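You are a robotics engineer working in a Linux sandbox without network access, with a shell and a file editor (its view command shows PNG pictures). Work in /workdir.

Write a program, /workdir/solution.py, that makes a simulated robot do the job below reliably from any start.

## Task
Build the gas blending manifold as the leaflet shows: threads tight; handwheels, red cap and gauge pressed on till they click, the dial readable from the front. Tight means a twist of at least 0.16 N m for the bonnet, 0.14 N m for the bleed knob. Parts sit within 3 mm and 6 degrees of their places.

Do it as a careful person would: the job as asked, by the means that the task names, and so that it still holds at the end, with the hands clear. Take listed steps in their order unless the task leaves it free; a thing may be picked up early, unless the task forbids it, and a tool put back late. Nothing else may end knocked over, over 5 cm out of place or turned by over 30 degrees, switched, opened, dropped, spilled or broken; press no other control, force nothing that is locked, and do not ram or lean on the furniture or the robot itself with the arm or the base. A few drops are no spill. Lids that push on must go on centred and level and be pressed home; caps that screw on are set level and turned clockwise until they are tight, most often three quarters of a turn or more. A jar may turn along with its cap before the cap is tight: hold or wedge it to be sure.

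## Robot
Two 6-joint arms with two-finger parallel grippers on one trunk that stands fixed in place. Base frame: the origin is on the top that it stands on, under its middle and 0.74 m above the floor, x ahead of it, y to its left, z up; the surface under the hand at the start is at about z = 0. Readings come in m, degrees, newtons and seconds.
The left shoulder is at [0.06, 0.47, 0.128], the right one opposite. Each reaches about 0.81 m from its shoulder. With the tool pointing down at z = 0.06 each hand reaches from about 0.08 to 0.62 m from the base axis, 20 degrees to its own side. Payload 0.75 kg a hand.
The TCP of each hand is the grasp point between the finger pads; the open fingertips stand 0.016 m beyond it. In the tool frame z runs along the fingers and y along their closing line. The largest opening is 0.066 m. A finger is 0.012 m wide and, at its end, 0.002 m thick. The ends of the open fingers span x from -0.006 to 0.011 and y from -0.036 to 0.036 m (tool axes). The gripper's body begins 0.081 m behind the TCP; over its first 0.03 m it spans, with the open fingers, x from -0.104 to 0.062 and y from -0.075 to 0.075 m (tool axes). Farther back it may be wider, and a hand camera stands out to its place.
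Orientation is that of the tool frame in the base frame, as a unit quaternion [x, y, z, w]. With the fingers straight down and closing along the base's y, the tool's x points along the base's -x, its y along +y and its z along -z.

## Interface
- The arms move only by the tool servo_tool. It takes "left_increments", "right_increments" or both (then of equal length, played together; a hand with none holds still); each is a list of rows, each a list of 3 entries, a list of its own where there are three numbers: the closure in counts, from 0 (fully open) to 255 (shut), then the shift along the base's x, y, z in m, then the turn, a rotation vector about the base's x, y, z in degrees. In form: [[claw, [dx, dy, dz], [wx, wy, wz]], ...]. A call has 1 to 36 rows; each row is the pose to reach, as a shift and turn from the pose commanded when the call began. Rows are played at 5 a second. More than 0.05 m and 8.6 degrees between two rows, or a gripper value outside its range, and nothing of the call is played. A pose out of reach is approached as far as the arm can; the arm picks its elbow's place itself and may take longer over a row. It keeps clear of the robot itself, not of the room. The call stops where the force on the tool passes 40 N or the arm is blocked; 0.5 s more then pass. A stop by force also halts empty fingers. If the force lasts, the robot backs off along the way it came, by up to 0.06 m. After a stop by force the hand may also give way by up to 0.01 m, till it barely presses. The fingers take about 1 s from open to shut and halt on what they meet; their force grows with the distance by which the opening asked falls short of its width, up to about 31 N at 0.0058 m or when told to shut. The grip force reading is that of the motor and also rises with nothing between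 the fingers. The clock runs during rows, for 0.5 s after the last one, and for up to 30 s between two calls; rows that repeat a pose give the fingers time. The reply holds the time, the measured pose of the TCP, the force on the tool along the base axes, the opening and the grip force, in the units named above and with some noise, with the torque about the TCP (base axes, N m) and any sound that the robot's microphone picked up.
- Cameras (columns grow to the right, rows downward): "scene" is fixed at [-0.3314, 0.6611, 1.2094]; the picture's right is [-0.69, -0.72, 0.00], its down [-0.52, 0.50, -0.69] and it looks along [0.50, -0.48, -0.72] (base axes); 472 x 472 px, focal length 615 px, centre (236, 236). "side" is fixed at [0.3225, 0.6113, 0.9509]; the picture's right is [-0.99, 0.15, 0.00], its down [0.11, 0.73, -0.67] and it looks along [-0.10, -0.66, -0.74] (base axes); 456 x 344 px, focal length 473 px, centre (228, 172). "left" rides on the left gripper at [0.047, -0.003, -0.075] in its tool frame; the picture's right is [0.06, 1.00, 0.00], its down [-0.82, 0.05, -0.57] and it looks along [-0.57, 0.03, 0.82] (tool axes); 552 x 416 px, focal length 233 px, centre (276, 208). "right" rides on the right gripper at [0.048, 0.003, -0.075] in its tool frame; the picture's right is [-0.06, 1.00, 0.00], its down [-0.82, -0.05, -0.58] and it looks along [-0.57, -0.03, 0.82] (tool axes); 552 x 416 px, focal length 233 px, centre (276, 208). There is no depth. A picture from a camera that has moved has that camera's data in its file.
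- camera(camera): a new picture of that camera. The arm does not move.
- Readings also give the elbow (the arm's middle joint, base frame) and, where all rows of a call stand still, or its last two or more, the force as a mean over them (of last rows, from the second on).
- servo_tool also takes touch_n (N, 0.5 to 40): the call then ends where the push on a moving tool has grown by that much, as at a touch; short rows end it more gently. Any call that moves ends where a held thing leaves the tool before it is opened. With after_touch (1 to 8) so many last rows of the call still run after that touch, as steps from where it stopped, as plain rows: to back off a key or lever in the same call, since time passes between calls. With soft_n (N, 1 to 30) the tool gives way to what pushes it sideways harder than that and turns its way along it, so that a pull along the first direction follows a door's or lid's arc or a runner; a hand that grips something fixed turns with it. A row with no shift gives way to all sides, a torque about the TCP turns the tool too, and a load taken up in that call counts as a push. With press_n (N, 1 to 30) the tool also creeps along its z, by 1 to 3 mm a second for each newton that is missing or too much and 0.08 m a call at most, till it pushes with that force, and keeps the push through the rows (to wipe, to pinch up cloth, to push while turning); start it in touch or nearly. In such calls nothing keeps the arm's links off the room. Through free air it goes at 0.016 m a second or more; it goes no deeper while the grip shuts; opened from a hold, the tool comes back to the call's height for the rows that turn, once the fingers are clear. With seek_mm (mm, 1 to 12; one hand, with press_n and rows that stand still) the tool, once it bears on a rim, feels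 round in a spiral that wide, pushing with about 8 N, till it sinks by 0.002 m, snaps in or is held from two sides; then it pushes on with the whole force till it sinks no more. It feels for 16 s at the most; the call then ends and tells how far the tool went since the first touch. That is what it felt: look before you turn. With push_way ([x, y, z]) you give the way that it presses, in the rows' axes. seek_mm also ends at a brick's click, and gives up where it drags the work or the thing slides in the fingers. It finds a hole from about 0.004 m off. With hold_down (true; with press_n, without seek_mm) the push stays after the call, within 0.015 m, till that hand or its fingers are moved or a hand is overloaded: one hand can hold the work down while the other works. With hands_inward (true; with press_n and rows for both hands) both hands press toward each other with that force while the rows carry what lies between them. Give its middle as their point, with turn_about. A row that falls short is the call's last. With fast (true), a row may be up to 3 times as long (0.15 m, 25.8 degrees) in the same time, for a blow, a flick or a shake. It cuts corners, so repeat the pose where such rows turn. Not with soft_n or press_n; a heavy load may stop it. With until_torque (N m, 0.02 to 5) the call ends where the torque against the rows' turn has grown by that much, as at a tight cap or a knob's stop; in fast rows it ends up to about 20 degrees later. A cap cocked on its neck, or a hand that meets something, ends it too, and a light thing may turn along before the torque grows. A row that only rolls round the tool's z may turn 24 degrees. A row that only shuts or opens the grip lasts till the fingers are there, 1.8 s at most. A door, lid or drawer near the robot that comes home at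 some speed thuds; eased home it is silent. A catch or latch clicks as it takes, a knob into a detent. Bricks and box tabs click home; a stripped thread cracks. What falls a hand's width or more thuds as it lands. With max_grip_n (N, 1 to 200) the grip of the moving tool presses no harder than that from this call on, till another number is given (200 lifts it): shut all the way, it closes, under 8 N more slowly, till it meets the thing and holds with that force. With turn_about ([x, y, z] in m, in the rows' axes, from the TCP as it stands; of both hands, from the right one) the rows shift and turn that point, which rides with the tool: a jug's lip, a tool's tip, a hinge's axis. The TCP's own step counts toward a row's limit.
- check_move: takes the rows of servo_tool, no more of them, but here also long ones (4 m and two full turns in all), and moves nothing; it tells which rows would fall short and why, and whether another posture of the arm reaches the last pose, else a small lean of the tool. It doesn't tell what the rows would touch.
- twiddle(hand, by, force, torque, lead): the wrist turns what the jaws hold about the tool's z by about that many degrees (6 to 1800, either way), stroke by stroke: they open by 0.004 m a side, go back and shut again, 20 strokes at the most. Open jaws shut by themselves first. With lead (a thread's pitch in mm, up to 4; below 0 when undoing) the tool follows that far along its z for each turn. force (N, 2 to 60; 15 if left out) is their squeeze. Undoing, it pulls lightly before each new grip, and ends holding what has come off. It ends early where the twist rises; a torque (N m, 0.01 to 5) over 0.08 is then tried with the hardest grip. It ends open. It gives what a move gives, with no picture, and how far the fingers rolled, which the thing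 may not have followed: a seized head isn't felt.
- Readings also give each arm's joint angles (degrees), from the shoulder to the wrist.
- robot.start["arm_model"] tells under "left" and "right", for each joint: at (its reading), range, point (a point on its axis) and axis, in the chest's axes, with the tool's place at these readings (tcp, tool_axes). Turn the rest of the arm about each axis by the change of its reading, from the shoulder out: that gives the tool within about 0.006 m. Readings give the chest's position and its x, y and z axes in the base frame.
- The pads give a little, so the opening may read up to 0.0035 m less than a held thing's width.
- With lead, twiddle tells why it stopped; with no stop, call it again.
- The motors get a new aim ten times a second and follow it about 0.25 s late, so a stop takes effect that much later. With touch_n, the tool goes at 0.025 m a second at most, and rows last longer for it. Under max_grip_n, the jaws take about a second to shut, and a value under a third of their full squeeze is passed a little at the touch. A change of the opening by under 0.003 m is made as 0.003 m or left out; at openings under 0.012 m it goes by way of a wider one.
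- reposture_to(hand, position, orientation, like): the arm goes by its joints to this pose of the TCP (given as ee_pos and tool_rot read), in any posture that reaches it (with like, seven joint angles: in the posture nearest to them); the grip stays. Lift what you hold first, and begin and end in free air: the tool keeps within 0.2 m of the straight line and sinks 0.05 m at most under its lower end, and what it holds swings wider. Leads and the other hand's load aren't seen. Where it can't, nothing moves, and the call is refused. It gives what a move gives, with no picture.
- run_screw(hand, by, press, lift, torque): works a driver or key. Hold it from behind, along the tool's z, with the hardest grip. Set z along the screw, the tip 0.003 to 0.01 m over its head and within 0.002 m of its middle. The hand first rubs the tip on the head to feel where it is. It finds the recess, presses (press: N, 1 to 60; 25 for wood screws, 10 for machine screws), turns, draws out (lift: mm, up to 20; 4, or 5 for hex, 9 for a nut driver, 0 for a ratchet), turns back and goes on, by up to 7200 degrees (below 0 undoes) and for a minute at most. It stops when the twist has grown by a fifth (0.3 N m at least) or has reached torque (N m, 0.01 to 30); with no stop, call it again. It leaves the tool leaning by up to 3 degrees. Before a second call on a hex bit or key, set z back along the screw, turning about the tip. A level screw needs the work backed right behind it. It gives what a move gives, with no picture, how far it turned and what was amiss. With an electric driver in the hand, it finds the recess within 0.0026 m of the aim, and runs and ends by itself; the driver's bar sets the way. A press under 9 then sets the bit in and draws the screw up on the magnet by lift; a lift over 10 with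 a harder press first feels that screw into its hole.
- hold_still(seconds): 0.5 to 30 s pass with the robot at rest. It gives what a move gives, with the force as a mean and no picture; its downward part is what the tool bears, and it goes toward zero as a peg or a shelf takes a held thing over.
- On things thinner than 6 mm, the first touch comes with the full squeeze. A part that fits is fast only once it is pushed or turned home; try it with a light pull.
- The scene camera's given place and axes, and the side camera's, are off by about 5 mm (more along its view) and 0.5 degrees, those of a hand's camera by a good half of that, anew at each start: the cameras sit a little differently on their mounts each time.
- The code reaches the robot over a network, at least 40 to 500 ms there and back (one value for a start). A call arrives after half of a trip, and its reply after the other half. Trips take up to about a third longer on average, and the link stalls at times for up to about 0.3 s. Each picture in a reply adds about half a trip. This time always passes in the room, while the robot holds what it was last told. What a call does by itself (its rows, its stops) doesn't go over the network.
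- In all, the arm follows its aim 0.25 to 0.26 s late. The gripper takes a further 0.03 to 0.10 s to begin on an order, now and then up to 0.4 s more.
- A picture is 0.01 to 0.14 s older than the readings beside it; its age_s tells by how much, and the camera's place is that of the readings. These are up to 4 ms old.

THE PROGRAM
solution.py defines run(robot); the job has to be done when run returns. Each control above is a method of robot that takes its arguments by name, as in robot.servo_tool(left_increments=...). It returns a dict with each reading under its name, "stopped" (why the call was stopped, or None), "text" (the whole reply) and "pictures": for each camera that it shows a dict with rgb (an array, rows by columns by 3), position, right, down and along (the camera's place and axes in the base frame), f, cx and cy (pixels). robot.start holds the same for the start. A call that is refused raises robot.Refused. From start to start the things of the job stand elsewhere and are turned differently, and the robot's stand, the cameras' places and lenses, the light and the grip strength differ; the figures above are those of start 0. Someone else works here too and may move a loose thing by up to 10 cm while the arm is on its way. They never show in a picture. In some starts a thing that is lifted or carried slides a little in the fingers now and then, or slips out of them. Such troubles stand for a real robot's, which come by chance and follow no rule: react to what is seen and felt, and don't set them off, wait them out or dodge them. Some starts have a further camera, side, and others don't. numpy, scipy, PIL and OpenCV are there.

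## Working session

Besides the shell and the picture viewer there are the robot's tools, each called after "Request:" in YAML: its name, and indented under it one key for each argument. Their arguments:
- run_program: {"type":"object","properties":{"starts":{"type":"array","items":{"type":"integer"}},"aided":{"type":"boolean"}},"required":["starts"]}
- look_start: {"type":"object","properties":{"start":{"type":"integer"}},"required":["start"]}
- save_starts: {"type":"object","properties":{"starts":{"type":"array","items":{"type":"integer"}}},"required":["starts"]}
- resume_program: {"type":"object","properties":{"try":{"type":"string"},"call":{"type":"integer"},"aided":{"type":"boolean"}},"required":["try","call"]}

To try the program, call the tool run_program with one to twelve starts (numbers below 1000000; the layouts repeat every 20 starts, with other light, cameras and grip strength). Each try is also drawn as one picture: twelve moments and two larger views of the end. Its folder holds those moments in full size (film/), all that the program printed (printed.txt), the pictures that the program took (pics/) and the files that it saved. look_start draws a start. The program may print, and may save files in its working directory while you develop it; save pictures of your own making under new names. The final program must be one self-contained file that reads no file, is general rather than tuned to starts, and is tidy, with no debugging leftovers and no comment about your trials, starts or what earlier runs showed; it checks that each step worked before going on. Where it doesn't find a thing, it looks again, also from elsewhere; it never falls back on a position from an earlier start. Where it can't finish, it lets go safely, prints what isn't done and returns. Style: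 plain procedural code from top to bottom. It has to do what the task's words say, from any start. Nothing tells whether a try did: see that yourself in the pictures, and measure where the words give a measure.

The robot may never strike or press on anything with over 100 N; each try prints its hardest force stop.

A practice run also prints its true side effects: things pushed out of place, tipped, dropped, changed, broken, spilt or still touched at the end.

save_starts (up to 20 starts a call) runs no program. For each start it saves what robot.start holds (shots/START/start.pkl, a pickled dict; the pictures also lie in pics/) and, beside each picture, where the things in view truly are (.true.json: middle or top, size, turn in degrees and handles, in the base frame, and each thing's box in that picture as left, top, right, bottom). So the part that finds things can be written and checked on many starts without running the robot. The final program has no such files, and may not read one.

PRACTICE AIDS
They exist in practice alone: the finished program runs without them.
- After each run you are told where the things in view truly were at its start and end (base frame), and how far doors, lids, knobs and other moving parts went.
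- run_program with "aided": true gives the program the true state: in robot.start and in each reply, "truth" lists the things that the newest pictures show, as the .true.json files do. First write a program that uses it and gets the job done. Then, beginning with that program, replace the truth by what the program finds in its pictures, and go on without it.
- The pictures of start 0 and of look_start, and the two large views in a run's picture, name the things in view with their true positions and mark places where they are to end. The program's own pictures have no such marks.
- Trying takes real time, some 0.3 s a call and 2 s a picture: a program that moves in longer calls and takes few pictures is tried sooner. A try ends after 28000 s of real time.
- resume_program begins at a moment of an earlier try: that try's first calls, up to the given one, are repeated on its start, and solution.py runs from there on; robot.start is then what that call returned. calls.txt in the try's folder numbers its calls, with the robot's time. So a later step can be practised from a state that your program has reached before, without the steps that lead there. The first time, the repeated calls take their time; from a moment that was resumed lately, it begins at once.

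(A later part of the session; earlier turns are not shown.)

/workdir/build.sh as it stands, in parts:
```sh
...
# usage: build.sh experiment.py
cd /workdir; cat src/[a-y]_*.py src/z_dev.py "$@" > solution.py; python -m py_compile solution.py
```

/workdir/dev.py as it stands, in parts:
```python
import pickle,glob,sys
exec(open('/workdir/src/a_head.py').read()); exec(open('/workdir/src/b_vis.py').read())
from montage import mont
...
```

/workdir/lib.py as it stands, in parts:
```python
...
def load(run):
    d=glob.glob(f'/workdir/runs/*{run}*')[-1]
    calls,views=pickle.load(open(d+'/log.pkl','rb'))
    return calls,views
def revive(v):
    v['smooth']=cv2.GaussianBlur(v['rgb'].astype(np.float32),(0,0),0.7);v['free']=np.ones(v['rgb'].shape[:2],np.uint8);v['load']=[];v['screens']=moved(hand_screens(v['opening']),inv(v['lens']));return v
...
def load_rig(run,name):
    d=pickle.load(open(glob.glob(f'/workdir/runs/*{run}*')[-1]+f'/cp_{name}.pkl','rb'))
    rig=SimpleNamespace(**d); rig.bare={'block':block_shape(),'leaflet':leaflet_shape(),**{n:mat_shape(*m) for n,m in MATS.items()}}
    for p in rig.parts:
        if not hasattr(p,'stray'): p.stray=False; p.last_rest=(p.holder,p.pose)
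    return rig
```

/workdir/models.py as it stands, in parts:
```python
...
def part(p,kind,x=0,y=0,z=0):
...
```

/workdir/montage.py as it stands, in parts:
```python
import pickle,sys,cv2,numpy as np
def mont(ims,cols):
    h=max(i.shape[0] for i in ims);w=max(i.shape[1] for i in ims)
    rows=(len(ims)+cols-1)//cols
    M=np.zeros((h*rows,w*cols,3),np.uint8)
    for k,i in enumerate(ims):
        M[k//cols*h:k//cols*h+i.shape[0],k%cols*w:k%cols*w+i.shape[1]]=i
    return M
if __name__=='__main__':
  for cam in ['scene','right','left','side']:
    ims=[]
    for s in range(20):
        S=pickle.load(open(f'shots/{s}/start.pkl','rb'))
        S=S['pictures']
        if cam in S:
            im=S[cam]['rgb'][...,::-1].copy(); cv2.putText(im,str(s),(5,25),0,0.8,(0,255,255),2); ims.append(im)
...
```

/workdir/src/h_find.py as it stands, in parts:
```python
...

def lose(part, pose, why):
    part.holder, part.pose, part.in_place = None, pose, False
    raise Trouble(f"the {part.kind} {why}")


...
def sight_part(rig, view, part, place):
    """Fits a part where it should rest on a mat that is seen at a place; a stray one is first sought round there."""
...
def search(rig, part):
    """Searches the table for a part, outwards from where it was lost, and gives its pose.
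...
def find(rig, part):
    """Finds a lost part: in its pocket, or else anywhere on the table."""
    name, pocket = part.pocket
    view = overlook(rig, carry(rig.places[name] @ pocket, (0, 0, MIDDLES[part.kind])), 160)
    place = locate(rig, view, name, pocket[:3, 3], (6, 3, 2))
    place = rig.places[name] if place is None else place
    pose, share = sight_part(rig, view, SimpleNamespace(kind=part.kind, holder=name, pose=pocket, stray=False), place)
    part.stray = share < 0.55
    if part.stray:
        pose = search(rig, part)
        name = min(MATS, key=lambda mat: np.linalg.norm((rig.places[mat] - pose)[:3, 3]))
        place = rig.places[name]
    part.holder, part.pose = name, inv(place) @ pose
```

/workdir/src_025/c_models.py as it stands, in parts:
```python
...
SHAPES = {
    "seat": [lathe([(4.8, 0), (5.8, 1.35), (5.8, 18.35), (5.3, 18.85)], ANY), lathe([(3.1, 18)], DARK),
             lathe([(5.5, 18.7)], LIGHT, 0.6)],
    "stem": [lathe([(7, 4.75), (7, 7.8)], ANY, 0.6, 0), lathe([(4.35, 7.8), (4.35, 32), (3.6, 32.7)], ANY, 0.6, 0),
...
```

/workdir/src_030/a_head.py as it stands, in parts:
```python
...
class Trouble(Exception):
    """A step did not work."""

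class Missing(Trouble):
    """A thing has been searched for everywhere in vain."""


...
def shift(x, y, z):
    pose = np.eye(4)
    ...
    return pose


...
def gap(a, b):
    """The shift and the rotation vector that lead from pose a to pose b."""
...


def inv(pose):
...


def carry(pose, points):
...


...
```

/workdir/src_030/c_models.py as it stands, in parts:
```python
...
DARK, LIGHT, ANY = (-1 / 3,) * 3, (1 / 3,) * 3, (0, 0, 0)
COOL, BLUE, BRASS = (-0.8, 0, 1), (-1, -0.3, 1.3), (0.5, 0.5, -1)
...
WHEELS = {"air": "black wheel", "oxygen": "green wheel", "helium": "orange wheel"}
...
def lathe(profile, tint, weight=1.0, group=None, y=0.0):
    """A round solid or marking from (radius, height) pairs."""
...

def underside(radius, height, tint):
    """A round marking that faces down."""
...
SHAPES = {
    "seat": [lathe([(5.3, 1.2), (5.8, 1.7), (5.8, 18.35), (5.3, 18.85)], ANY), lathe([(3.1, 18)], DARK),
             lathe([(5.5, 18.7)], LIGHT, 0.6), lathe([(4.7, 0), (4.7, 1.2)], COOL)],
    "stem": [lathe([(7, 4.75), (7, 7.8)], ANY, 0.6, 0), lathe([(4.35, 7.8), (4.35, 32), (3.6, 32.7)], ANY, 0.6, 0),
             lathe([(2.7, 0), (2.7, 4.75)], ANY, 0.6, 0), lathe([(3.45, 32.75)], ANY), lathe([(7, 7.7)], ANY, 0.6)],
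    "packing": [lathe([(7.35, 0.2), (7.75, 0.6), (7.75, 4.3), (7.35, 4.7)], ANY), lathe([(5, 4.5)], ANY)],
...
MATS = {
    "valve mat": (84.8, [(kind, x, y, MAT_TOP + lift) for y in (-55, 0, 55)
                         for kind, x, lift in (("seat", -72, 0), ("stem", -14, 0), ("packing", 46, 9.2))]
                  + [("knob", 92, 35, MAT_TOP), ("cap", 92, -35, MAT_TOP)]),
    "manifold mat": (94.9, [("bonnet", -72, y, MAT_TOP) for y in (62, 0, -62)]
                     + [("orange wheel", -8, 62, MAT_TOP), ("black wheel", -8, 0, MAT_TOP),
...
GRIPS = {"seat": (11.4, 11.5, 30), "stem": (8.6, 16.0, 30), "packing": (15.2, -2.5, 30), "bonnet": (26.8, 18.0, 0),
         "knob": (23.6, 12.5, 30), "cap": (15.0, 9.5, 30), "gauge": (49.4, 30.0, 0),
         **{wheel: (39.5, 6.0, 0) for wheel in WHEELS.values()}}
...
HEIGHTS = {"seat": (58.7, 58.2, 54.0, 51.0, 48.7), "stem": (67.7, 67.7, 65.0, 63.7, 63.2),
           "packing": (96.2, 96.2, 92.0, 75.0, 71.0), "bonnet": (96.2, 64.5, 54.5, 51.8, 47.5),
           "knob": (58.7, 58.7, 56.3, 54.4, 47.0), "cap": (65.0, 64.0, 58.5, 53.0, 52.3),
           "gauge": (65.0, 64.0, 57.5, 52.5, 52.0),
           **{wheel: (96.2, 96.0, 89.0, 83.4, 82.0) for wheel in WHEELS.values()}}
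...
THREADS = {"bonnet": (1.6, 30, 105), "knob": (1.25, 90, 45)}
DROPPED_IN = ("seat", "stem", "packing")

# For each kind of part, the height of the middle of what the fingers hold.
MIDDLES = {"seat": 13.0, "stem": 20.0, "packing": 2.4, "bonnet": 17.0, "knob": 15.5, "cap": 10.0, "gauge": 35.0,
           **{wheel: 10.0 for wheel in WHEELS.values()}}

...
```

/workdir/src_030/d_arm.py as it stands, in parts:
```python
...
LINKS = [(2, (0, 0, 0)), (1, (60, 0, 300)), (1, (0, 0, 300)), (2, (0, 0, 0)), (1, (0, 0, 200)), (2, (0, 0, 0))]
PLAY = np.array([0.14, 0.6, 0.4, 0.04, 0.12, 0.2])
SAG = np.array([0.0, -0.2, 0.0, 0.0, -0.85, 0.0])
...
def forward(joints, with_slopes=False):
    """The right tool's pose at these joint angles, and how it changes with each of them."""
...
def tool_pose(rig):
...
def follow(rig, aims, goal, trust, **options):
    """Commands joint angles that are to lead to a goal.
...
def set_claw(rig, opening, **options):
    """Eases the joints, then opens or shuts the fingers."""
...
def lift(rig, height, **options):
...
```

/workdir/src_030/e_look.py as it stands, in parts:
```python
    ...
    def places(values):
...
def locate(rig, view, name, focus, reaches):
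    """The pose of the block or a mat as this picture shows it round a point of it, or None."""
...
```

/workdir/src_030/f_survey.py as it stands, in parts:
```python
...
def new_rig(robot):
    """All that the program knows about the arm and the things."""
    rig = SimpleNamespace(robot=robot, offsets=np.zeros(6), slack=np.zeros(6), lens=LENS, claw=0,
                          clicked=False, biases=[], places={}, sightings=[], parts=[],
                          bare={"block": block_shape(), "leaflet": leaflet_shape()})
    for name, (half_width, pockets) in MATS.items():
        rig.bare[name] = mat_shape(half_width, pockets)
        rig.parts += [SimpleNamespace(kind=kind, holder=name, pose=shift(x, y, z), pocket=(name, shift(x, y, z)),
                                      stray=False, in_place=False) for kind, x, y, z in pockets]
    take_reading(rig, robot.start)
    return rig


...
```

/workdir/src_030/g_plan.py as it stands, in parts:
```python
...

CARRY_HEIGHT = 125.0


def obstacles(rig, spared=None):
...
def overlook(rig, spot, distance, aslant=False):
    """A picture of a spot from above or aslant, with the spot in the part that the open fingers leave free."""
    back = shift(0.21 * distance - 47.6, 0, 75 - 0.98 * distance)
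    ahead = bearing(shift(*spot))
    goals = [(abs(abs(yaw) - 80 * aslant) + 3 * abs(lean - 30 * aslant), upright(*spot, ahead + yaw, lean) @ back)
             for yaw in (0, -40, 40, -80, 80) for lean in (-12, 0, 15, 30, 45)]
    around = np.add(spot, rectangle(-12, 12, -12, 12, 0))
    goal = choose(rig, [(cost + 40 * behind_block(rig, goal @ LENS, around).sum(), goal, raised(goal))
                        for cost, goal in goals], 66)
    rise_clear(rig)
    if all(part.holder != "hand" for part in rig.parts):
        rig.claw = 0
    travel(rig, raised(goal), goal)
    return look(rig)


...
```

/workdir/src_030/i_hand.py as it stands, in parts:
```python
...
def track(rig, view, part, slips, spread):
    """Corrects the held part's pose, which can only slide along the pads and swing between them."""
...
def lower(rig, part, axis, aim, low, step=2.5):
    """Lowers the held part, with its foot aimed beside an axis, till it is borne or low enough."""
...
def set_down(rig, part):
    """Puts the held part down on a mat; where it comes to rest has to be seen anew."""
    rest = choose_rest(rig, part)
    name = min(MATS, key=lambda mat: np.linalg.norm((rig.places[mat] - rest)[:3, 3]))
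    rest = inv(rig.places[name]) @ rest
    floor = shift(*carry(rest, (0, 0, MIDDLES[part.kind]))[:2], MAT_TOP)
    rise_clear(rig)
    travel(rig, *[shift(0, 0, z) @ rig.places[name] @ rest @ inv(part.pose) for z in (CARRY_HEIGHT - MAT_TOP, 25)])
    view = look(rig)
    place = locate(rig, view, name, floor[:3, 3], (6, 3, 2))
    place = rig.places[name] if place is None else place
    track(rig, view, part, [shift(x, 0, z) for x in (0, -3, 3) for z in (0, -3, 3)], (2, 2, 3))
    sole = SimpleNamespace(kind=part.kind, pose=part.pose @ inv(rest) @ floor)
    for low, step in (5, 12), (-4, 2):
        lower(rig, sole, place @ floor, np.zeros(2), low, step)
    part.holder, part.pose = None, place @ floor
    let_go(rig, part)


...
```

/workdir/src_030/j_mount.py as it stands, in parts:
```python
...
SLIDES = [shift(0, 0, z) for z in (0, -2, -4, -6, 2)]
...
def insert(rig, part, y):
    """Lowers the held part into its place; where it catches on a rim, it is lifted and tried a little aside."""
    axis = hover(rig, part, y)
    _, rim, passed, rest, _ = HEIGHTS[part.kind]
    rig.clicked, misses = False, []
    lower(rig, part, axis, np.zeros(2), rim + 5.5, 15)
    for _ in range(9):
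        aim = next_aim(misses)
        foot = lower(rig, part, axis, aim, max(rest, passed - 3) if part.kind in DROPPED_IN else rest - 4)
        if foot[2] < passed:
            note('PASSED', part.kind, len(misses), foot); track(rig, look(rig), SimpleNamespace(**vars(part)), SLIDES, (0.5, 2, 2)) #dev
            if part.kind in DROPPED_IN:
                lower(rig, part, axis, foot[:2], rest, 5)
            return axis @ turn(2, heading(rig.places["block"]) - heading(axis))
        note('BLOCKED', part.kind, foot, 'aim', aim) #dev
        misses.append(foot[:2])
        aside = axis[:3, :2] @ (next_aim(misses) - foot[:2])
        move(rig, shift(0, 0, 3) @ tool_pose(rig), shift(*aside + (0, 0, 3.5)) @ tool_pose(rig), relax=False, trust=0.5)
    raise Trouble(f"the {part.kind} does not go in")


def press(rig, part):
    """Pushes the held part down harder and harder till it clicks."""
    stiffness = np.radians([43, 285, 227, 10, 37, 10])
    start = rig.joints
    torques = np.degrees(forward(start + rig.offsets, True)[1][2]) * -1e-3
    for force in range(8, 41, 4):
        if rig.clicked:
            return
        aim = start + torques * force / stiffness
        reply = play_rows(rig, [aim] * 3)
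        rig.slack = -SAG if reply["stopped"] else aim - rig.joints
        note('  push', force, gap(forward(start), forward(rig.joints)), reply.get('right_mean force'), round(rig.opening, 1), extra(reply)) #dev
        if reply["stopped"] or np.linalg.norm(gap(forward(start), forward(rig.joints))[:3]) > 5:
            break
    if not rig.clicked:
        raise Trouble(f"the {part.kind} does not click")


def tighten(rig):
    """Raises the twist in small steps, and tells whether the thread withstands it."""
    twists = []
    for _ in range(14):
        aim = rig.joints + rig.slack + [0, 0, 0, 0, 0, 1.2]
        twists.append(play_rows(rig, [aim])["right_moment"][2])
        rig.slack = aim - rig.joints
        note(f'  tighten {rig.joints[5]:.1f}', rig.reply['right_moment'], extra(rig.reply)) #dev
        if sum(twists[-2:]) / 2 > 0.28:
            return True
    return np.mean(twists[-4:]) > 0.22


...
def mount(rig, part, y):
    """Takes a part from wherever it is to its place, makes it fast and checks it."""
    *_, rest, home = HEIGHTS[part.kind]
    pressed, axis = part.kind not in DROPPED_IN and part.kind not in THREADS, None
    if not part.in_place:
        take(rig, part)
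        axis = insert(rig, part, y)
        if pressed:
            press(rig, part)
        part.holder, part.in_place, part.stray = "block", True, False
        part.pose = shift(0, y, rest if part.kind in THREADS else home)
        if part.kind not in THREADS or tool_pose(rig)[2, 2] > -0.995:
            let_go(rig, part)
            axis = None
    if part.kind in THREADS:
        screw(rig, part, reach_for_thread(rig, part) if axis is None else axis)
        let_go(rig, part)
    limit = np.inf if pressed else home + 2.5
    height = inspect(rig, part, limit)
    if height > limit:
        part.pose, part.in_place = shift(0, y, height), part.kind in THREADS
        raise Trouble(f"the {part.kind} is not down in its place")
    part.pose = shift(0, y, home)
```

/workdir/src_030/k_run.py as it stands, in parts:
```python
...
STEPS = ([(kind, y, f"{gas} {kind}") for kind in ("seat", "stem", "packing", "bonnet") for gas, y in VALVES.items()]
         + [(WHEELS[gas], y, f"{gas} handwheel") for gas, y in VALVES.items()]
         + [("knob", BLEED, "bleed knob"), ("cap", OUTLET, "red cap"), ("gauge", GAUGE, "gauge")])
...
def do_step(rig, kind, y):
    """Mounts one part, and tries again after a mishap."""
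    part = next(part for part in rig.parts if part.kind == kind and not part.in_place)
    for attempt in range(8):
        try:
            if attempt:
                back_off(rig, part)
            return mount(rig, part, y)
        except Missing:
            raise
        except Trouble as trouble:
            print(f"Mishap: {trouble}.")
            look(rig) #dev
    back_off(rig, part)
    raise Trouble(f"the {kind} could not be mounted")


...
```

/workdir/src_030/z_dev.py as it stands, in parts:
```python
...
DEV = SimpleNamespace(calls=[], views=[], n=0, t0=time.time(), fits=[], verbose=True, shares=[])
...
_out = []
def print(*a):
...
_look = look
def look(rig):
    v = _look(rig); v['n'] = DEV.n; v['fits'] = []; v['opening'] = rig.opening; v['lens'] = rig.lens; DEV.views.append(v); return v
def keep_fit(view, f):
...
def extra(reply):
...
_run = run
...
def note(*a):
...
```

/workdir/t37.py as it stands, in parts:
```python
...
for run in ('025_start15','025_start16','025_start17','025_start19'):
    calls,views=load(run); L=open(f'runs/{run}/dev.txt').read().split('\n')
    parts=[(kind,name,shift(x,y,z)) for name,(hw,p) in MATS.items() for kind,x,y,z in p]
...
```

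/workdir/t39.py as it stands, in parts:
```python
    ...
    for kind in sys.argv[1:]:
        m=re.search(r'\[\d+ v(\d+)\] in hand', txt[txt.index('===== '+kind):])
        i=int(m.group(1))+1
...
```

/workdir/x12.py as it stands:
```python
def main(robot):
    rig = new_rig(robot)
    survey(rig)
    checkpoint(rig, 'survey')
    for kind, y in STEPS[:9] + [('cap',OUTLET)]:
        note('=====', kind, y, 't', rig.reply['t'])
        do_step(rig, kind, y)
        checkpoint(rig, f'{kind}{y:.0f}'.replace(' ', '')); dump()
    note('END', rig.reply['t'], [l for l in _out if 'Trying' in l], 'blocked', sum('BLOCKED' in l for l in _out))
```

```bash
cd /workdir && for s in 20 21 23 24 25; do echo "## $s"; grep -E "=====|push|PASSED|Mishap" runs/030_start$s/dev.txt | awk '/wheel|cap|gauge|push/' | cut -c1-190 | head -60 | grep -A8 -E "== (cap|gauge)" | head -30; done
```

```text
## 20
[639 v136] ===== cap 143.0 t 1064.0
[664 v142] PASSED cap 0 [ 0.65  0.58 52.19]
[666 v143]   push 8 [-0.19 -0.72 -0.8   0.4   1.01 -0.72] [5.13, 3.05, 4.11] 15.3 heard: snap
[669 v144] ===== gauge -139.0 t 1103.2
[693 v150] PASSED gauge 0 [-0.1   0.31 51.76]
[695 v151]   push 8 [-0.18 -0.12  0.03  0.05 -0.11  0.07] [3.69, 0.85, 7.88] 48.3 
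[696 v151]   push 12 [-0.38 -0.22 -0.17  0.05 -0.43  0.07] [1.67, 0.74, 12.15] 48.3 
[697 v151]   push 16 [-0.48 -0.22 -0.37  0.05 -0.43  0.07] [1.31, 0.37, 14.34] 48.3 
[698 v151]   push 20 [-0.68 -0.12 -0.47  0.13 -0.52 -0.09] [3.98, -0.12, 17.25] 48.3 
[699 v151]   push 24 [-0.58 -0.42 -1.47  0.21 -0.44 -0.09] [4.33, 0.74, 18.77] 48.3 heard: snap
## 21
[657 v137] ===== cap 143.0 t 1186.7
[683 v143] PASSED cap 0 [ 0.65  0.05 51.52]
[687 v145] ===== gauge -139.0 t 1230.8
[711 v151] PASSED gauge 0 [ 0.57 -0.77 52.6 ]
[713 v152]   push 8 [-0.17 -0.1   0.17 -0.01  0.03  0.07] [0.66, 0.99, 10.9] 48.5 
[714 v152]   push 12 [-0.37 -0.1   0.17  0.09 -0.2   0.17] [2.08, 1.39, 13.24] 48.5 
[715 v152]   push 16 [-0.47 -0.1   0.07  0.09 -0.2   0.17] [3.98, 2.69, 16.33] 48.5 
[716 v152]   push 20 [-0.67 -0.2  -0.03  0.09 -0.2   0.24] [3.85, 2.48, 17.74] 48.5 
[717 v152]   push 24 [-1.07  0.5  -1.03  0.16 -0.11  0.4 ] [5.07, 3.92, 21.23] 48.5 heard: snap
## 23
[654 v136] ===== cap 143.0 t 1088.2
[678 v142] PASSED cap 0 [ 0.7   0.45 52.39]
[680 v143]   push 8 [-0.01 -0.43 -0.31  0.39  0.54 -0.82] [3.12, 0.4, 7.92] 15.4 
[681 v143]   push 12 [ 0.09 -0.83 -0.51  0.84  1.67 -1.73] [6.14, 3.89, 8.18] 15.4 
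[682 v143]   push 16 [ 0.09 -1.03 -0.71  1.11  2.13 -2.25] [8.75, 8.61, 12.12] 15.4 
[683 v143]   push 20 [-0.11 -1.23 -1.01  1.49  2.5  -3.09] [10.23, 10.02, 15.67] 15.4 
[684 v143]   push 24 [-1.81 -2.13 -2.61  1.91  3.74 -4.01] [12.02, 13.17, 16.88] 15.7 
[685 v143]   push 28 [-6.91 -4.23 -8.71  1.22  5.17 -4.59] [10.25, 11.73, 18.44] 15.1 
Mishap: the cap does not click.
## 24
[658 v136] ===== cap 143.0 t 1162.9
[683 v142] PASSED cap 0 [-0.03  0.21 52.51]
[685 v143]   push 8 [-0.31 -0.55 -0.61  0.32  1.03 -0.43] [3.82, 3.37, 6.24] 15.2 heard: snap
[688 v144] ===== gauge -139.0 t 1205.9
[712 v150] PASSED gauge 0 [ 0.29  0.09 52.2 ]
[714 v151]   push 8 [ 0.09  0.1   0.22  0.01 -0.12 -0.13] [-1.99, -0.09, 9.36] 48.4 
[715 v151]   push 12 [-0.11 -0.    0.12  0.01 -0.12 -0.13] [3.32, 1.56, 12.41] 48.4 
[716 v151]   push 16 [-0.11 -0.1   0.12  0.09 -0.2   0.03] [-1.11, -0.27, 14.39] 48.4 
[717 v151]   push 20 [-0.21 -0.1  -0.08  0.09 -0.04  0.03] [0.94, 0.44, 19.05] 48.4 
[718 v151]   push 24 [-0.61 -0.1  -0.88  0.09 -0.04  0.03] [1.51, 0.53, 20.79] 48.4 heard: snap
## 25
[657 v137] ===== cap 143.0 t 1085.8
[684 v143] PASSED cap 0 [ 0.71 -0.05 51.36]
[688 v145] ===== gauge -139.0 t 1125.7
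[712 v151] PASSED gauge 0 [ 0.12 -0.01 52.25]
[714 v152]   push 8 [ 0.03  0.01 -0.02  0.1   0.   -0.24] [4.95, 1.71, 7.91] 48.4 
[715 v152]   push 12 [ 0.03  0.01 -0.22  0.09 -0.16 -0.24] [2.82, 0.73, 12.52] 48.4 
[716 v152]   push 16 [-0.07  0.01 -0.22  0.09 -0.16 -0.07] [3.25, 1.15, 14.37] 48.4 
[717 v152]   push 20 [-0.17  0.01 -0.32  0.09 -0.16 -0.07] [2.34, 0.38, 17.74] 48.4 
[718 v152]   push 24 [-0.27 -0.29 -1.32  0.1  -0.   -0.07] [2.34, 0.93, 20.82] 48.4 heard: snap
```

```bash
cd /workdir && grep -n -E "PASSED cap" -B12 -A14 runs/030_start23/dev.txt | cut -c1-220 | head -60; python - <<'E'
import pickle,glob,collections
for d in sorted(glob.glob('runs/030_start*')):
    try: calls,_=pickle.load(open(d+'/log.pkl','rb'))
    except Exception as e: print(d,e); continue
    print(d,[(i,c[0],[l for l in c[2]['text'].split('\n') if 'sound' in l.lower() or 'snap' in l or 'heard' in l]) for i,c in enumerate(calls) if 'snap' in c[2]['text']])
E
```

```text
586-[665 v140]   chose 8 of which risk 0 at [ 285.61 -103.96   79.16] yaw 28 lean 30 [ 67.   7. 117. -32.  36.  61.] 29.0
587-[667 v141] sight block 0.67/230 [-0.51  0.51  0.99  0.07  0.18  0.01]
588-[669 v142] sight block 0.72/213 [ 0.2   0.09  0.74  0.04  0.27 -0.19]
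589-[670 v142]   down [-0.2   1.07 69.34] [-0.2, 0.2, 4.1] [0.2  0.09] 
590-[671 v142]   down [-0.22  0.4  67.03] [-0.3, 0.8, 3.7] [0.23 0.1 ] 
591-[672 v142]   down [ 0.02 -0.22 64.2 ] [-0.2, 1.1, 3.6] [0.15 0.09] 
592-[673 v142]   down [-0.17 -0.15 62.3 ] [1.4, 1.0, 3.6] [0.06 0.07] 
593-[674 v142]   down [-0.41  0.08 59.88] [0.5, 1.3, 3.9] [0.06 0.08] 
594-[675 v142]   down [-0.42  0.09 57.37] [-0.1, 0.3, 4.2] [0.06 0.09] 
595-[676 v142]   down [-0.5  -0.04 55.23] [-0.1, 0.6, 4.0] [-0.02  0.08] 
596-[677 v142]   down [-0.14 -0.03 52.86] [-0.8, 0.6, 4.0] [-0.29 -0.33] 
597-[678 v142]   down [ 0.7   0.45 52.39] [-2.8, -0.7, 11.0] [-0.26 -0.37] 
598:[678 v142] PASSED cap 0 [ 0.7   0.45 52.39]
599-[680 v143]   push 8 [-0.01 -0.43 -0.31  0.39  0.54 -0.82] [3.12, 0.4, 7.92] 15.4 
600-[681 v143]   push 12 [ 0.09 -0.83 -0.51  0.84  1.67 -1.73] [6.14, 3.89, 8.18] 15.4 
601-[682 v143]   push 16 [ 0.09 -1.03 -0.71  1.11  2.13 -2.25] [8.75, 8.61, 12.12] 15.4 
602-[683 v143]   push 20 [-0.11 -1.23 -1.01  1.49  2.5  -3.09] [10.23, 10.02, 15.67] 15.4 
603-[684 v143]   push 24 [-1.81 -2.13 -2.61  1.91  3.74 -4.01] [12.02, 13.17, 16.88] 15.7 
604-[685 v143]   push 28 [-6.91 -4.23 -8.71  1.22  5.17 -4.59] [10.25, 11.73, 18.44] 15.1 
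605-Mishap: the cap does not click.
606-Mishap: a move was refused (row 1 steps farther than a row can; nothing moved).
607-Mishap: a move was refused (row 1 steps farther than a row can; nothing moved).
608-[689 v146]   chose 8 of which risk 0 at [ 285.3  -103.36   79.16] yaw 28 lean 30 [ 67.   7. 116. -32.  36.  62.] 29.0
609-Mishap: the cap slipped out of the fingers.
610-[692 v147]   chose 45 of which risk 0 at [412.48   6.86 100.64] yaw 54 lean 15 [54. 41. 53.  0. 71. -0.] 66
611-[694 v148] sight valve mat 0.68/194 [ 0.26 -0.32  0.43  0.2  -0.13 -0.2 ]
612-[694 v148]   fit cap 0.00/69 [ 0.  0.  0.  0.  0. -0.] 
runs/030_start20 [(438, 'servo_tool', ['heard: snap']), (469, 'servo_tool', ['heard: snap']), (500, 'servo_tool', ['heard: snap']), (665, 'servo_tool', ['heard: snap']), (698, 'servo_tool', ['heard: snap'])]
runs/030_start21 [(456, 'servo_tool', ['heard: snap']), (487, 'servo_tool', ['heard: snap']), (519, 'servo_tool', ['heard: snap']), (680, 'servo_tool', ['heard: snap']), (716, 'servo_tool', ['heard: snap'])]
runs/030_start22 Ran out of input
runs/030_start23 [(449, 'servo_tool', ['heard: snap']), (482, 'servo_tool', ['heard: snap']), (515, 'servo_tool', ['heard: snap'])]
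runs/030_start24 [(459, 'servo_tool', ['heard: snap']), (490, 'servo_tool', ['heard: snap']), (523, 'servo_tool', ['heard: snap']), (684, 'servo_tool', ['heard: snap']), (717, 'servo_tool', ['heard: snap'])]
runs/030_start25 [(451, 'servo_tool', ['heard: snap']), (483, 'servo_tool', ['heard: snap']), (516, 'servo_tool', ['heard: snap']), (682, 'servo_tool', ['heard: snap']), (717, 'servo_tool', ['heard: snap'])]
```

```bash
cd /workdir && cat > t_k.py <<'E'
from lib import *
for run,rng in (('030_start23',range(677,686)),('030_start20',range(662,667)),('030_start24',range(681,686))):
    calls,views=load(run); print(run)
    prev=None
    for i in rng:
        name,k,o=calls[i]
        if name!='servo_tool': continue
        j=np.delete(o['right_joint angles'],2)
        pose,S=forward(j,True)
        F=np.array(o.get('right_mean force',o['right_contact_force'])); M=np.array(o['right_moment'])
        tau=np.degrees(S[:3]).T@F*1e-3+S[3:].T@M
        print(i+1,j,'tau',tau,'lever',np.degrees(S[2]), 'row',np.round(k['right_increments'][-1][1],4),np.round(k['right_increments'][-1][2],2))
E
python t_k.py
```

```text
030_start23
678 [ 66.9   7.5 116.3 -32.9  37.8  61.1] tau [ 0.74 -4.29 -2.7  -0.33 -0.05 -0.03] lever [   0.   -422.01 -323.36  -55.33  -42.07    0.  ] row [-0. -0. -0.] [-0.03  0.11  0.3 ]
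680 [ 66.6   7.5 116.3 -32.   37.7  61.2] tau [-0.82 -3.7  -3.38 -0.97 -0.7  -0.14] lever [   0.   -421.74 -323.09  -53.86  -43.48    0.  ] row [-0.01 -0.   -0.  ] [-0.13  1.91 -1.44]
681 [ 66.1   7.5 116.1 -30.2  37.8  60.6] tau [-1.12 -4.11 -5.05 -1.34 -1.46 -0.15] lever [   0.   -421.52 -322.88  -51.36  -45.93    0.  ] row [-0.   -0.   -0.01] [-0.51  1.18 -0.81]
682 [ 66.    7.5 116.  -29.6  37.8  60.6] tau [-1.03 -5.8  -7.91 -1.84 -2.31 -0.24] lever [   0.   -421.76 -323.12  -50.49  -46.92    0.  ] row [-0.   -0.   -0.01] [-0.51  1.18 -0.82]
683 [ 65.9   7.5 116.  -29.2  37.8  61.1] tau [-1.2  -7.65 -9.97 -2.06 -3.05 -0.15] lever [   0.   -421.53 -322.89  -49.87  -47.38    0.  ] row [-0.   -0.   -0.01] [-0.52  1.17 -0.82]
684 [ 65.6   7.5 116.  -27.5  37.9  60.8] tau [ -1.17  -8.37 -11.62  -2.27  -3.79  -0.16] lever [   0.   -420.26 -321.62  -47.31  -48.92    0.  ] row [-0.   -0.   -0.01] [-0.53  1.17 -0.83]
685 [ 65.8   7.9 116.3 -26.   38.4  60.5] tau [ -0.9   -8.93 -11.38  -2.09  -3.6   -0.14] lever [   0.   -415.66 -315.    -45.04  -46.69    0.  ] row [-0.   -0.   -0.01] [-0.53  1.16 -0.84]
030_start20
663 [ 64.4  10.9 111.7 -34.6  41.5  73.2] tau [-0.15 -1.43 -0.64 -0.09  0.31  0.06] lever [   0.   -435.8  -320.16  -63.4   -32.47    0.  ] row [ 0. -0. -0.] [-0.06 -0.05  0.32]
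664 [ 64.4  10.9 111.8 -34.9  41.2  73.4] tau [-0.08 -3.29 -1.77 -0.33  0.22  0.02] lever [   0.   -436.36 -320.72  -63.43  -32.69    0.  ] row [-0. -0. -0.] [ 0.14  0.09 -0.29]
666 [ 63.9  10.9 111.6 -33.1  41.2  72.6] tau [-0.95 -2.15 -3.09 -1.1  -0.83 -0.16] lever [   0.   -436.28 -320.64  -60.68  -35.54    0.  ] row [-0.01 -0.   -0.  ] [ 0.33  2.26 -1.61]
667 [ 64.   10.9 111.6 -33.5  41.3  73.1] tau [-0.1  -0.29 -0.6  -0.01 -0.36  0.08] lever [   0.   -436.24 -320.6   -61.45  -34.75    0.  ] row [0.01 0.   0.01] [ 0.92 -1.8   1.03]
030_start24
682 [ 62.1  13.3 107.5 -33.5  42.9  68.4] tau [-0.08 -1.15 -0.98 -0.16 -0.02  0.02] lever [   0.   -452.81 -325.4   -64.54  -35.23    0.  ] row [ 0. -0. -0.] [0.02 0.04 0.04]
683 [ 62.   13.4 107.8 -33.7  42.4  68.2] tau [ 0.81 -4.14 -2.76 -0.22 -0.19  0.07] lever [   0.   -452.71 -324.82  -64.    -35.24    0.  ] row [-0.  0. -0.] [-0.19 -0.01  0.44]
685 [ 61.6  13.4 107.7 -32.1  42.4  67.3] tau [-0.32 -3.19 -3.72 -1.04 -1.05 -0.15] lever [   0.   -452.22 -324.33  -61.36  -37.47    0.  ] row [-0.01 -0.   -0.01] [ 0.28  2.28 -1.56]
686 [ 61.6  13.4 107.6 -31.8  42.4  66.9] tau [-0.06  0.46  1.18  0.09  0.4  -0.08] lever [   0.   -452.6  -324.71  -60.92  -38.13    0.  ] row [0.01 0.   0.01] [ 0.92 -1.77  1.22]
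```

```bash
cd /workdir && python - <<'E'
import re
def sub(path, old, new, count=1):
    s=open(path).read(); assert s.count(old)>=1,(path,old); assert count!=1 or s.count(old)==1,(path,old,s.count(old)); open(path,'w').write(s.replace(old,new))
sub('src/c_models.py','''    "seat": [lathe([(5.3, 1.2), (5.8, 1.7), (5.8, 18.35), (5.3, 18.85)], ANY), lathe([(3.1, 18)], DARK),
             lathe([(5.5, 18.7)], LIGHT, 0.6), lathe([(4.7, 0), (4.7, 1.2)], COOL)],''',
'''    "seat": [lathe([(4.8, 0), (5.8, 1.35), (5.8, 18.35), (5.3, 18.85)], ANY), lathe([(3.1, 18)], DARK),
             lathe([(5.5, 18.7)], LIGHT, 0.6), underside(4.7, -0.05, COOL)],''')
sub('src/c_models.py','''DROPPED_IN = ("seat", "stem", "packing")
''','''DROPPED_IN = ("seat", "stem", "packing")

# For each part that is pressed on, the hardest push.
PUSHES = {"cap": 16, "gauge": 40, **{wheel: 36 for wheel in WHEELS.values()}}
''')
sub('src/a_head.py','''class Missing(Trouble):
    """A thing has been searched for everywhere in vain."""''','''class Hopeless(Trouble):
    """Trying again would not help."""''')
for f in ('f_survey','h_find','k_run'): sub(f'src/{f}.py','Missing','Hopeless',0)
sub('src/g_plan.py','''CARRY_HEIGHT = 125.0
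''','''CARRY_HEIGHT = 125.0
PATIENCE = 3600.0
''')
sub('src/g_plan.py','''    back = shift(0.21 * distance''','''    if rig.reply["t"] > PATIENCE:
        raise Hopeless("there have been too many mishaps")
    back = shift(0.21 * distance''')
sub('src/f_survey.py','''pose=shift(x, y, z), pocket=(name, shift(x, y, z)),''','''pose=shift(x, y, z), pockets={name: shift(x, y, z)},''')
sub('src/h_find.py','''    """Finds a lost part: in its pocket, or else anywhere on the table."""
    name, pocket = part.pocket
    view = overlook(rig, carry(rig.places[name] @ pocket, (0, 0, MIDDLES[part.kind])), 160)
    place = locate(rig, view, name, pocket[:3, 3], (6, 3, 2))
    place = rig.places[name] if place is None else place
    pose, share = sight_part(rig, view, SimpleNamespace(kind=part.kind, holder=name, pose=pocket, stray=False), place)
    part.stray = share < 0.55
    if part.stray:
        pose = search(rig, part)
        name = min(MATS, key=lambda mat: np.linalg.norm((rig.places[mat] - pose)[:3, 3]))
        place = rig.places[name]
    part.holder, part.pose = name, inv(place) @ pose
''','''    """Finds a lost part: in its pocket, dropped into its place on the block, or else anywhere on the table."""
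    for name, pocket in part.pockets.items():
        view = overlook(rig, carry(rig.places[name] @ pocket, (0, 0, MIDDLES[part.kind])), 160)
        place = locate(rig, view, name, pocket[:3, 3], (6, 3, 2))
        place = rig.places[name] if place is None else place
        guess = SimpleNamespace(kind=part.kind, holder=name, pose=pocket, stray=False)
        pose, share = sight_part(rig, view, guess, place)
        if share > 0.55:
            part.holder, part.pose, part.stray = name, inv(place) @ pose, False
            return
    pose = search(rig, part)
    name = nearest_mat(rig, pose)
    part.holder, part.pose, part.stray = name, inv(rig.places[name]) @ pose, True
''')
sub('src/h_find.py','''def lose(part''','''def nearest_mat(rig, pose):
    return min(MATS, key=lambda name: np.linalg.norm((rig.places[name] - pose)[:3, 3]))


def lose(part''')
sub('src/i_hand.py','''    name = min(MATS, key=lambda mat: np.linalg.norm((rig.places[mat] - rest)[:3, 3]))
''','''    name = nearest_mat(rig, rest)
''')
s=open('src/j_mount.py').read()
a=s.index('def press('); b=s.index('def tighten(')
s=s[:a]+'''def press(rig, part):
    """Pushes the held part down harder and harder till it clicks; where no click is heard, a light pull tries it."""
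    start = rig.joints
    yielding = -1e-3 * np.degrees(forward(start + rig.offsets, True)[1][2]) / np.radians(STIFFNESS)
    for force in range(8, PUSHES[part.kind] + 1, 4):
        if rig.clicked or np.linalg.norm(gap(forward(start), forward(rig.joints))[:3]) > 4:
            break
        follow(rig, [start + force * yielding] * 3, start, 0)
        note('  push', force, gap(forward(start), forward(rig.joints)), rig.reply.get('right_mean force'), round(rig.opening, 1), extra(rig.reply)) #dev
    follow(rig, [rig.joints + share * rig.slack for share in (0.67, 0.33, 0)], rig.joints, 0)
    if not rig.clicked:
        height = tool_pose(rig)[2, 3]
        lift(rig, 9, stride=3, relax=False, trust=0)
        note('  pulled', tool_pose(rig)[2, 3] - height, rig.reply['right_contact_force']) #dev
        if tool_pose(rig)[2, 3] - height > 4:
            raise Trouble(f"the {part.kind} does not click")


'''+s[b:]
open('src/j_mount.py','w').write(s)
sub('src/d_arm.py','''PLAY = np''','''STIFFNESS = np.array([43, 285, 227, 40, 37, 10])
PLAY = np''')
sub('src/j_mount.py','''; track(rig, look(rig), SimpleNamespace(**vars(part)), SLIDES, (0.5, 2, 2)) #dev''',''' #dev''')
sub('src/j_mount.py','''    pressed, axis = part.kind not in DROPPED_IN and part.kind not in THREADS, None
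''','''    pressed, axis = part.kind in PUSHES, None
''')
sub('src/k_run.py','''            look(rig) #dev
''','')
sub('src/z_dev.py','''    v = _look(rig); v['n'] = DEV.n; v['fits'] = []; v['opening'] = rig.opening; v['lens'] = rig.lens; DEV.views.append(v); return v''',
'''    v = _look(rig); v['fits'] = []
    DEV.views.append(dict({k: v[k] for k in ('read', 'f', 'centre', 'joints', 'camera', 'fits')}, rgb=v['rgb'], n=DEV.n, opening=rig.opening, lens=rig.lens)); return v''')
E
grep -n "pocket" src/*.py | grep -v "^src/c_"; sed -n '/^def follow/,/^def move/p' src/d_arm.py
cat > t_fp.py <<'E'
# shares of fits of a part at its (still empty) place on the block, and of the same part when it is there
from lib import *
import re,collections
STEPS_=STEPS
res=collections.defaultdict(list)
for run in ('030_start20','030_start21','030_start24','030_start25'):
    calls,views=load(run); L=open(glob.glob(f'runs/{run}')[0]+'/dev.txt').read().split('\n')
    marks=[(int(re.search(r' v(\d+)\]',l).group(1)),l.split('===== ')[1]) for l in L if '=====' in l]
    for n,(kind,y,_) in enumerate(STEPS[:-1]):
        vi=marks[n+1][0]; view=revive(dict(views[vi]))
        rig=load_rig(run,f'{kind}{y:.0f}'.replace(' ',''))
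        block=locate(rig,view,'block',(0,y,60),(6,3,2))
        if block is None: continue
        for m in range(max(0,n-1),min(n+4,18)):
            k,yy,_=STEPS[m]
            if abs(yy-y)>70: continue
            if m>n and any(STEPS[q][1]==yy for q in range(n+1,m)): continue
            if m<=n and any(STEPS[q][1]==yy for q in range(m+1,n+1)): continue
            p=SimpleNamespace(kind=k,holder='block',pose=shift(0,yy,HEIGHTS[k][4 if m<=n else 3]),stray=False)
            res[k,m<=n].append(round(float(sight_part(rig,view,p,block)[1]),2))
for k in sorted(res): print(k,res[k])
E
sed -i 's/^    for p in rig.parts:$/    for p in rig.parts:/' lib.py; python t_fp.py
```

```text
src/f_survey.py:10:    for name, (half_width, pockets) in MATS.items():
src/f_survey.py:11:        rig.bare[name] = mat_shape(half_width, pockets)
src/f_survey.py:12:        rig.parts += [SimpleNamespace(kind=kind, holder=name, pose=shift(x, y, z), pockets={name: shift(x, y, z)},
src/f_survey.py:13:                                      stray=False, in_place=False) for kind, x, y, z in pockets]
src/h_find.py:188:    """Finds a lost part: in its pocket, dropped into its place on the block, or else anywhere on the table."""
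src/h_find.py:189:    for name, pocket in part.pockets.items():
src/h_find.py:190:        view = overlook(rig, carry(rig.places[name] @ pocket, (0, 0, MIDDLES[part.kind])), 160)
src/h_find.py:191:        place = locate(rig, view, name, pocket[:3, 3], (6, 3, 2))
src/h_find.py:193:        guess = SimpleNamespace(kind=part.kind, holder=name, pose=pocket, stray=False)
def follow(rig, aims, goal, trust, **options):
    """Commands joint angles that are to lead to a goal.

    The share of the miss that trust gives is put down to the arm, and the next move makes up for it.
    """
    for first in range(0, len(aims), 36):
        some = aims[first:first + 36]
        reply = play_rows(rig, some, **options)
        rig.slack = some[-1] - rig.joints
        if reply["stopped"]:
            rig.slack = -SAG
            if "until_torque" in options and "torque" in reply["stopped"]:
                return reply
            raise Trouble("the arm was stopped: " + reply["stopped"])
    rig.slack -= trust * (goal - rig.joints)
    return reply


def move(rig, *goals, stride=30.0, relax=True, trust=1.0, **options):
('black wheel', False) [0.18, 0.14, 0.11, 0.15, 0.12, 0.17, 0.14, 0.13]
('black wheel', True) [0.61, 0.72, 0.58, 0.71, 0.54, 0.7, 0.55, 0.69]
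('bonnet', False) [0.19, 0.17, 0.22, 0.19, 0.22, 0.28, 0.25, 0.23, 0.22, 0.24, 0.17, 0.24, 0.34, 0.26, 0.22, 0.21, 0.23, 0.2, 0.26, 0.33, 0.37, 0.21, 0.16, 0.22, 0.14, 0.19, 0.36, 0.24]
('bonnet', True) [0.74, 0.72, 0.74, 0.72, 0.78, 0.78, 0.71, 0.75, 0.72, 0.75, 0.64, 0.64, 0.65, 0.66, 0.62, 0.68, 0.66, 0.72, 0.67, 0.7]
('cap', False) [0.15, 0.15, 0.35, 0.67]
('cap', True) [0.74, 0.72, 0.62, 0.73]
('gauge', False) [0.1, 0.11, 0.09, 0.08]
('green wheel', False) [0.04, 0.08, 0.02, 0.07, 0.06, 0.02, 0.05, 0.05, 0.04, 0.04, 0.07, 0.02]
('green wheel', True) [0.71, 0.72, 0.71, 0.73, 0.72, 0.71, 0.71, 0.7]
('knob', False) [0.23, 0.27, 0.28, 0.21]
('knob', True) [0.91, 0.63, 0.83, 0.75, 0.62, 0.61, 0.63, 0.66]
('orange wheel', False) [0.08, 0.17, 0.05, 0.13, 0.04, 0.19, 0.13, 0.14]
('orange wheel', True) [0.71, 0.71, 0.7, 0.7]
('packing', False) [0.25, 0.32, 0.25, 0.27, 0.27, 0.25, 0.26, 0.19, 0.33, 0.26, 0.3, 0.24, 0.26, 0.25, 0.26, 0.22, 0.26, 0.19, 0.23, 0.25, 0.22, 0.24, 0.21, 0.24, 0.18, 0.24, 0.19, 0.2]
('packing', True) [0.69, 0.7, 0.74, 0.7, 0.69, 0.66, 0.58, 0.68, 0.65, 0.7, 0.67, 0.63, 0.65, 0.64, 0.64, 0.64, 0.6, 0.68, 0.64, 0.68]
('seat', False) [0.15, 0.13, 0.16, 0.14, 0.16, 0.15, 0.12, 0.1]
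('seat', True) [0.58, 0.61, 0.58, 0.6, 0.55, 0.59, 0.61, 0.62, 0.59, 0.58, 0.42, 0.57, 0.48, 0.51, 0.49, 0.55, 0.57, 0.57, 0.53, 0.58]
('stem', False) [0.22, 0.18, 0.18, 0.22, 0.21, 0.2, 0.2, 0.25, 0.19, 0.2, 0.16, 0.2, 0.18, 0.21, 0.24, 0.15, 0.24, 0.23, 0.22, 0.2, 0.22, 0.19, 0.18, 0.2, 0.15, 0.21, 0.2, 0.14]
('stem', True) [0.77, 0.75, 0.76, 0.76, 0.76, 0.74, 0.65, 0.72, 0.76, 0.73, 0.66, 0.67, 0.67, 0.68, 0.64, 0.67, 0.7, 0.76, 0.72, 0.7]
```

```bash
cd /workdir && cat > t_red.py <<'E'
from lib import *
import re,collections
out=collections.defaultdict(list)
for run in ('030_start20','030_start21','030_start24','030_start25','030_start23'):
    calls,views=load(run); L=open(glob.glob(f'runs/{run}')[0]+'/dev.txt').read().split('\n')
    marks=[(int(re.search(r' v(\d+)\]',l).group(1)),l.split('===== ')[1]) for l in L if '=====' in l]
    cases=[('empty',marks[16][0],'knob102','block'),('empty',marks[16][0]-1,'knob102','block'),('pocket',marks[16][0]+1,'knob102','valve mat'),('pocket',marks[16][0]+2,'knob102','valve mat'),('pocket',marks[16][0]+3,'knob102','valve mat')]
    if len(marks)>17: cases.append(('on',marks[17][0],'cap143','block'))
    for tag,vi,cp,name in cases:
        view=revive(dict(views[vi])); rig=load_rig(run,cp)
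        pose=shift(0,143,52.6) if name=='block' else shift(92,-35,8)
        place=locate(rig,view,name,pose[:3,3],(6,3,2))
        if place is None: continue
        for red in ((1,-0.7,-0.3),(0.9,-0.9,0),(0.8,-1,0.2),(0.7,-1,0.3)):
            for s in SHAPES['cap'][:2]: s['tint']=red
            p=SimpleNamespace(kind='cap',holder=name,pose=pose,stray=False)
            out[tag,red].append(round(float(sight_part(rig,view,p,place)[1]),2))
for k in sorted(out): print(k,out[k])
E
python t_red.py
```

```text
('empty', (0.7, -1, 0.3)) [0.05, 0.01, 0.04, 0.01, 0.28, 0.03, 0.37, 0.0, 0.14, 0.01]
('empty', (0.8, -1, 0.2)) [0.09, 0.02, 0.08, 0.02, 0.3, 0.04, 0.54, 0.01, 0.17, 0.02]
('empty', (0.9, -0.9, 0)) [0.14, 0.03, 0.13, 0.02, 0.34, 0.05, 0.65, 0.01, 0.21, 0.03]
('empty', (1, -0.7, -0.3)) [0.3, 0.04, 0.34, 0.02, 0.37, 0.07, 0.68, 0.02, 0.24, 0.04]
('on', (0.7, -1, 0.3)) [0.82, 0.77, 0.7, 0.84]
('on', (0.8, -1, 0.2)) [0.82, 0.76, 0.7, 0.83]
('on', (0.9, -0.9, 0)) [0.79, 0.74, 0.66, 0.78]
('on', (1, -0.7, -0.3)) [0.73, 0.71, 0.61, 0.72]
('pocket', (0.7, -1, 0.3)) [0.0, 0.0, 0.0, 0.0, 0.0, 0.0, 0.0, 0.0, 0.0, 0.0, 0.0, 0.0, 0.0, 0.0, 0.0]
('pocket', (0.8, -1, 0.2)) [0.0, 0.0, 0.0, 0.0, 0.0, 0.0, 0.0, 0.0, 0.0, 0.0, 0.0, 0.0, 0.0, 0.0, 0.0]
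('pocket', (0.9, -0.9, 0)) [0.0, 0.0, 0.0, 0.0, 0.0, 0.0, 0.0, 0.0, 0.0, 0.0, 0.0, 0.0, 0.0, 0.0, 0.0]
('pocket', (1, -0.7, -0.3)) [0.0, 0.0, 0.0, 0.0, 0.0, 0.0, 0.0, 0.0, 0.0, 0.0, 0.0, 0.0, 0.0, 0.0, 0.0]
```

```bash
cd /workdir && sed -i "s/            p=SimpleNamespace(kind='cap',holder=name,pose=pose,stray=False)/            p=SimpleNamespace(kind='cap',holder=name,pose=pose,stray=False); rig.parts=[q for q in rig.parts if q.kind!='cap']/; s/for red in ((1,-0.7,-0.3),(0.9,-0.9,0),(0.8,-1,0.2),(0.7,-1,0.3)):/for red in ((1,-0.7,-0.3),(0.8,-1,0.2),(0.7,-1,0.3),(0.6,-1,0.4)):/" t_red.py && python t_red.py
```

```text
('empty', (0.6, -1, 0.4)) [0.01, 0.0, 0.01, 0.01, 0.21, 0.02, 0.18, 0.0, 0.11, 0.01]
('empty', (0.7, -1, 0.3)) [0.05, 0.01, 0.04, 0.01, 0.28, 0.03, 0.37, 0.0, 0.14, 0.01]
('empty', (0.8, -1, 0.2)) [0.09, 0.02, 0.08, 0.02, 0.3, 0.04, 0.54, 0.01, 0.17, 0.02]
('empty', (1, -0.7, -0.3)) [0.3, 0.04, 0.34, 0.02, 0.37, 0.07, 0.68, 0.02, 0.24, 0.04]
('on', (0.6, -1, 0.4)) [0.82, 0.76, 0.72, 0.84]
('on', (0.7, -1, 0.3)) [0.82, 0.76, 0.71, 0.84]
('on', (0.8, -1, 0.2)) [0.82, 0.76, 0.69, 0.83]
('on', (1, -0.7, -0.3)) [0.73, 0.71, 0.61, 0.72]
('pocket', (0.6, -1, 0.4)) [0.93, 0.76, 0.82, 0.89, 0.74, 0.76, 0.86, 0.68, 0.54, 0.86, 0.69, 0.74, 0.85, 0.73, 0.73]
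('pocket', (0.7, -1, 0.3)) [0.94, 0.78, 0.84, 0.92, 0.77, 0.8, 0.88, 0.69, 0.56, 0.88, 0.71, 0.77, 0.87, 0.75, 0.76]
('pocket', (0.8, -1, 0.2)) [0.95, 0.8, 0.86, 0.93, 0.79, 0.83, 0.89, 0.7, 0.57, 0.89, 0.72, 0.78, 0.89, 0.76, 0.78]
('pocket', (1, -0.7, -0.3)) [0.96, 0.81, 0.88, 0.95, 0.83, 0.86, 0.87, 0.71, 0.58, 0.9, 0.73, 0.8, 0.91, 0.78, 0.8]
```

```bash
cd /workdir && python - <<'E'
def sub(path, old, new):
    s=open(path).read(); assert s.count(old)==1,(path,old,s.count(old)); open(path,'w').write(s.replace(old,new))
sub('src/c_models.py','(1, -0.7, -0.3)','(0.65, -1, 0.35)')
sub('src/j_mount.py','''    rig.clicked, misses = False, []
''','''    rig.clicked, misses = False, []
    part.pockets["block"] = shift(0, y, rest)
''')
E
cat > x16.py <<'E'
def main(robot):
    global press, lower, take_reading
    real_press, real_lower, real_take = press, lower, take_reading
    count = {}
    def take_reading(rig, reply):
        r = real_take(rig, reply)
        if rig.clicked: note('(click hidden)')
        rig.clicked = False
        return r
    def lower(rig, part, axis, aim, low, step=2.5):
        n = count.setdefault(('l', part.kind), 0)
        if step == 2.5 and n == 0 and part.kind in PUSHES:
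            count['l', part.kind] = 1
            real_lower(rig, part, axis, aim, 60, step)
            set_claw(rig, GRIPS[part.kind][0] + 8); set_claw(rig, GRIPS[part.kind][0] + 8); note('SABOTAGE'); rig.opening = 0
            raise Trouble('dropped')
        return real_lower(rig, part, axis, aim, low, step)
    def press(rig, part):
        n = count.setdefault(part.kind, 0); count[part.kind] += 1
        if n == 0 and part.kind == 'gauge':
            keep = PUSHES[part.kind]; PUSHES[part.kind] = 8
            try: return real_press(rig, part)
            finally: PUSHES[part.kind] = keep
        return real_press(rig, part)
    STEPS[:] = [STEPS[16], STEPS[17]]
    _run(robot)
    note('END', DEV.calls[-1][2].get('t'), [l[8:50] for l in _out if 'Mishap' in l], 'blocked', sum('BLOCKED' in l for l in _out), _out[-1][:40])
E
./build.sh x16.py
```

```text
(no output)
```

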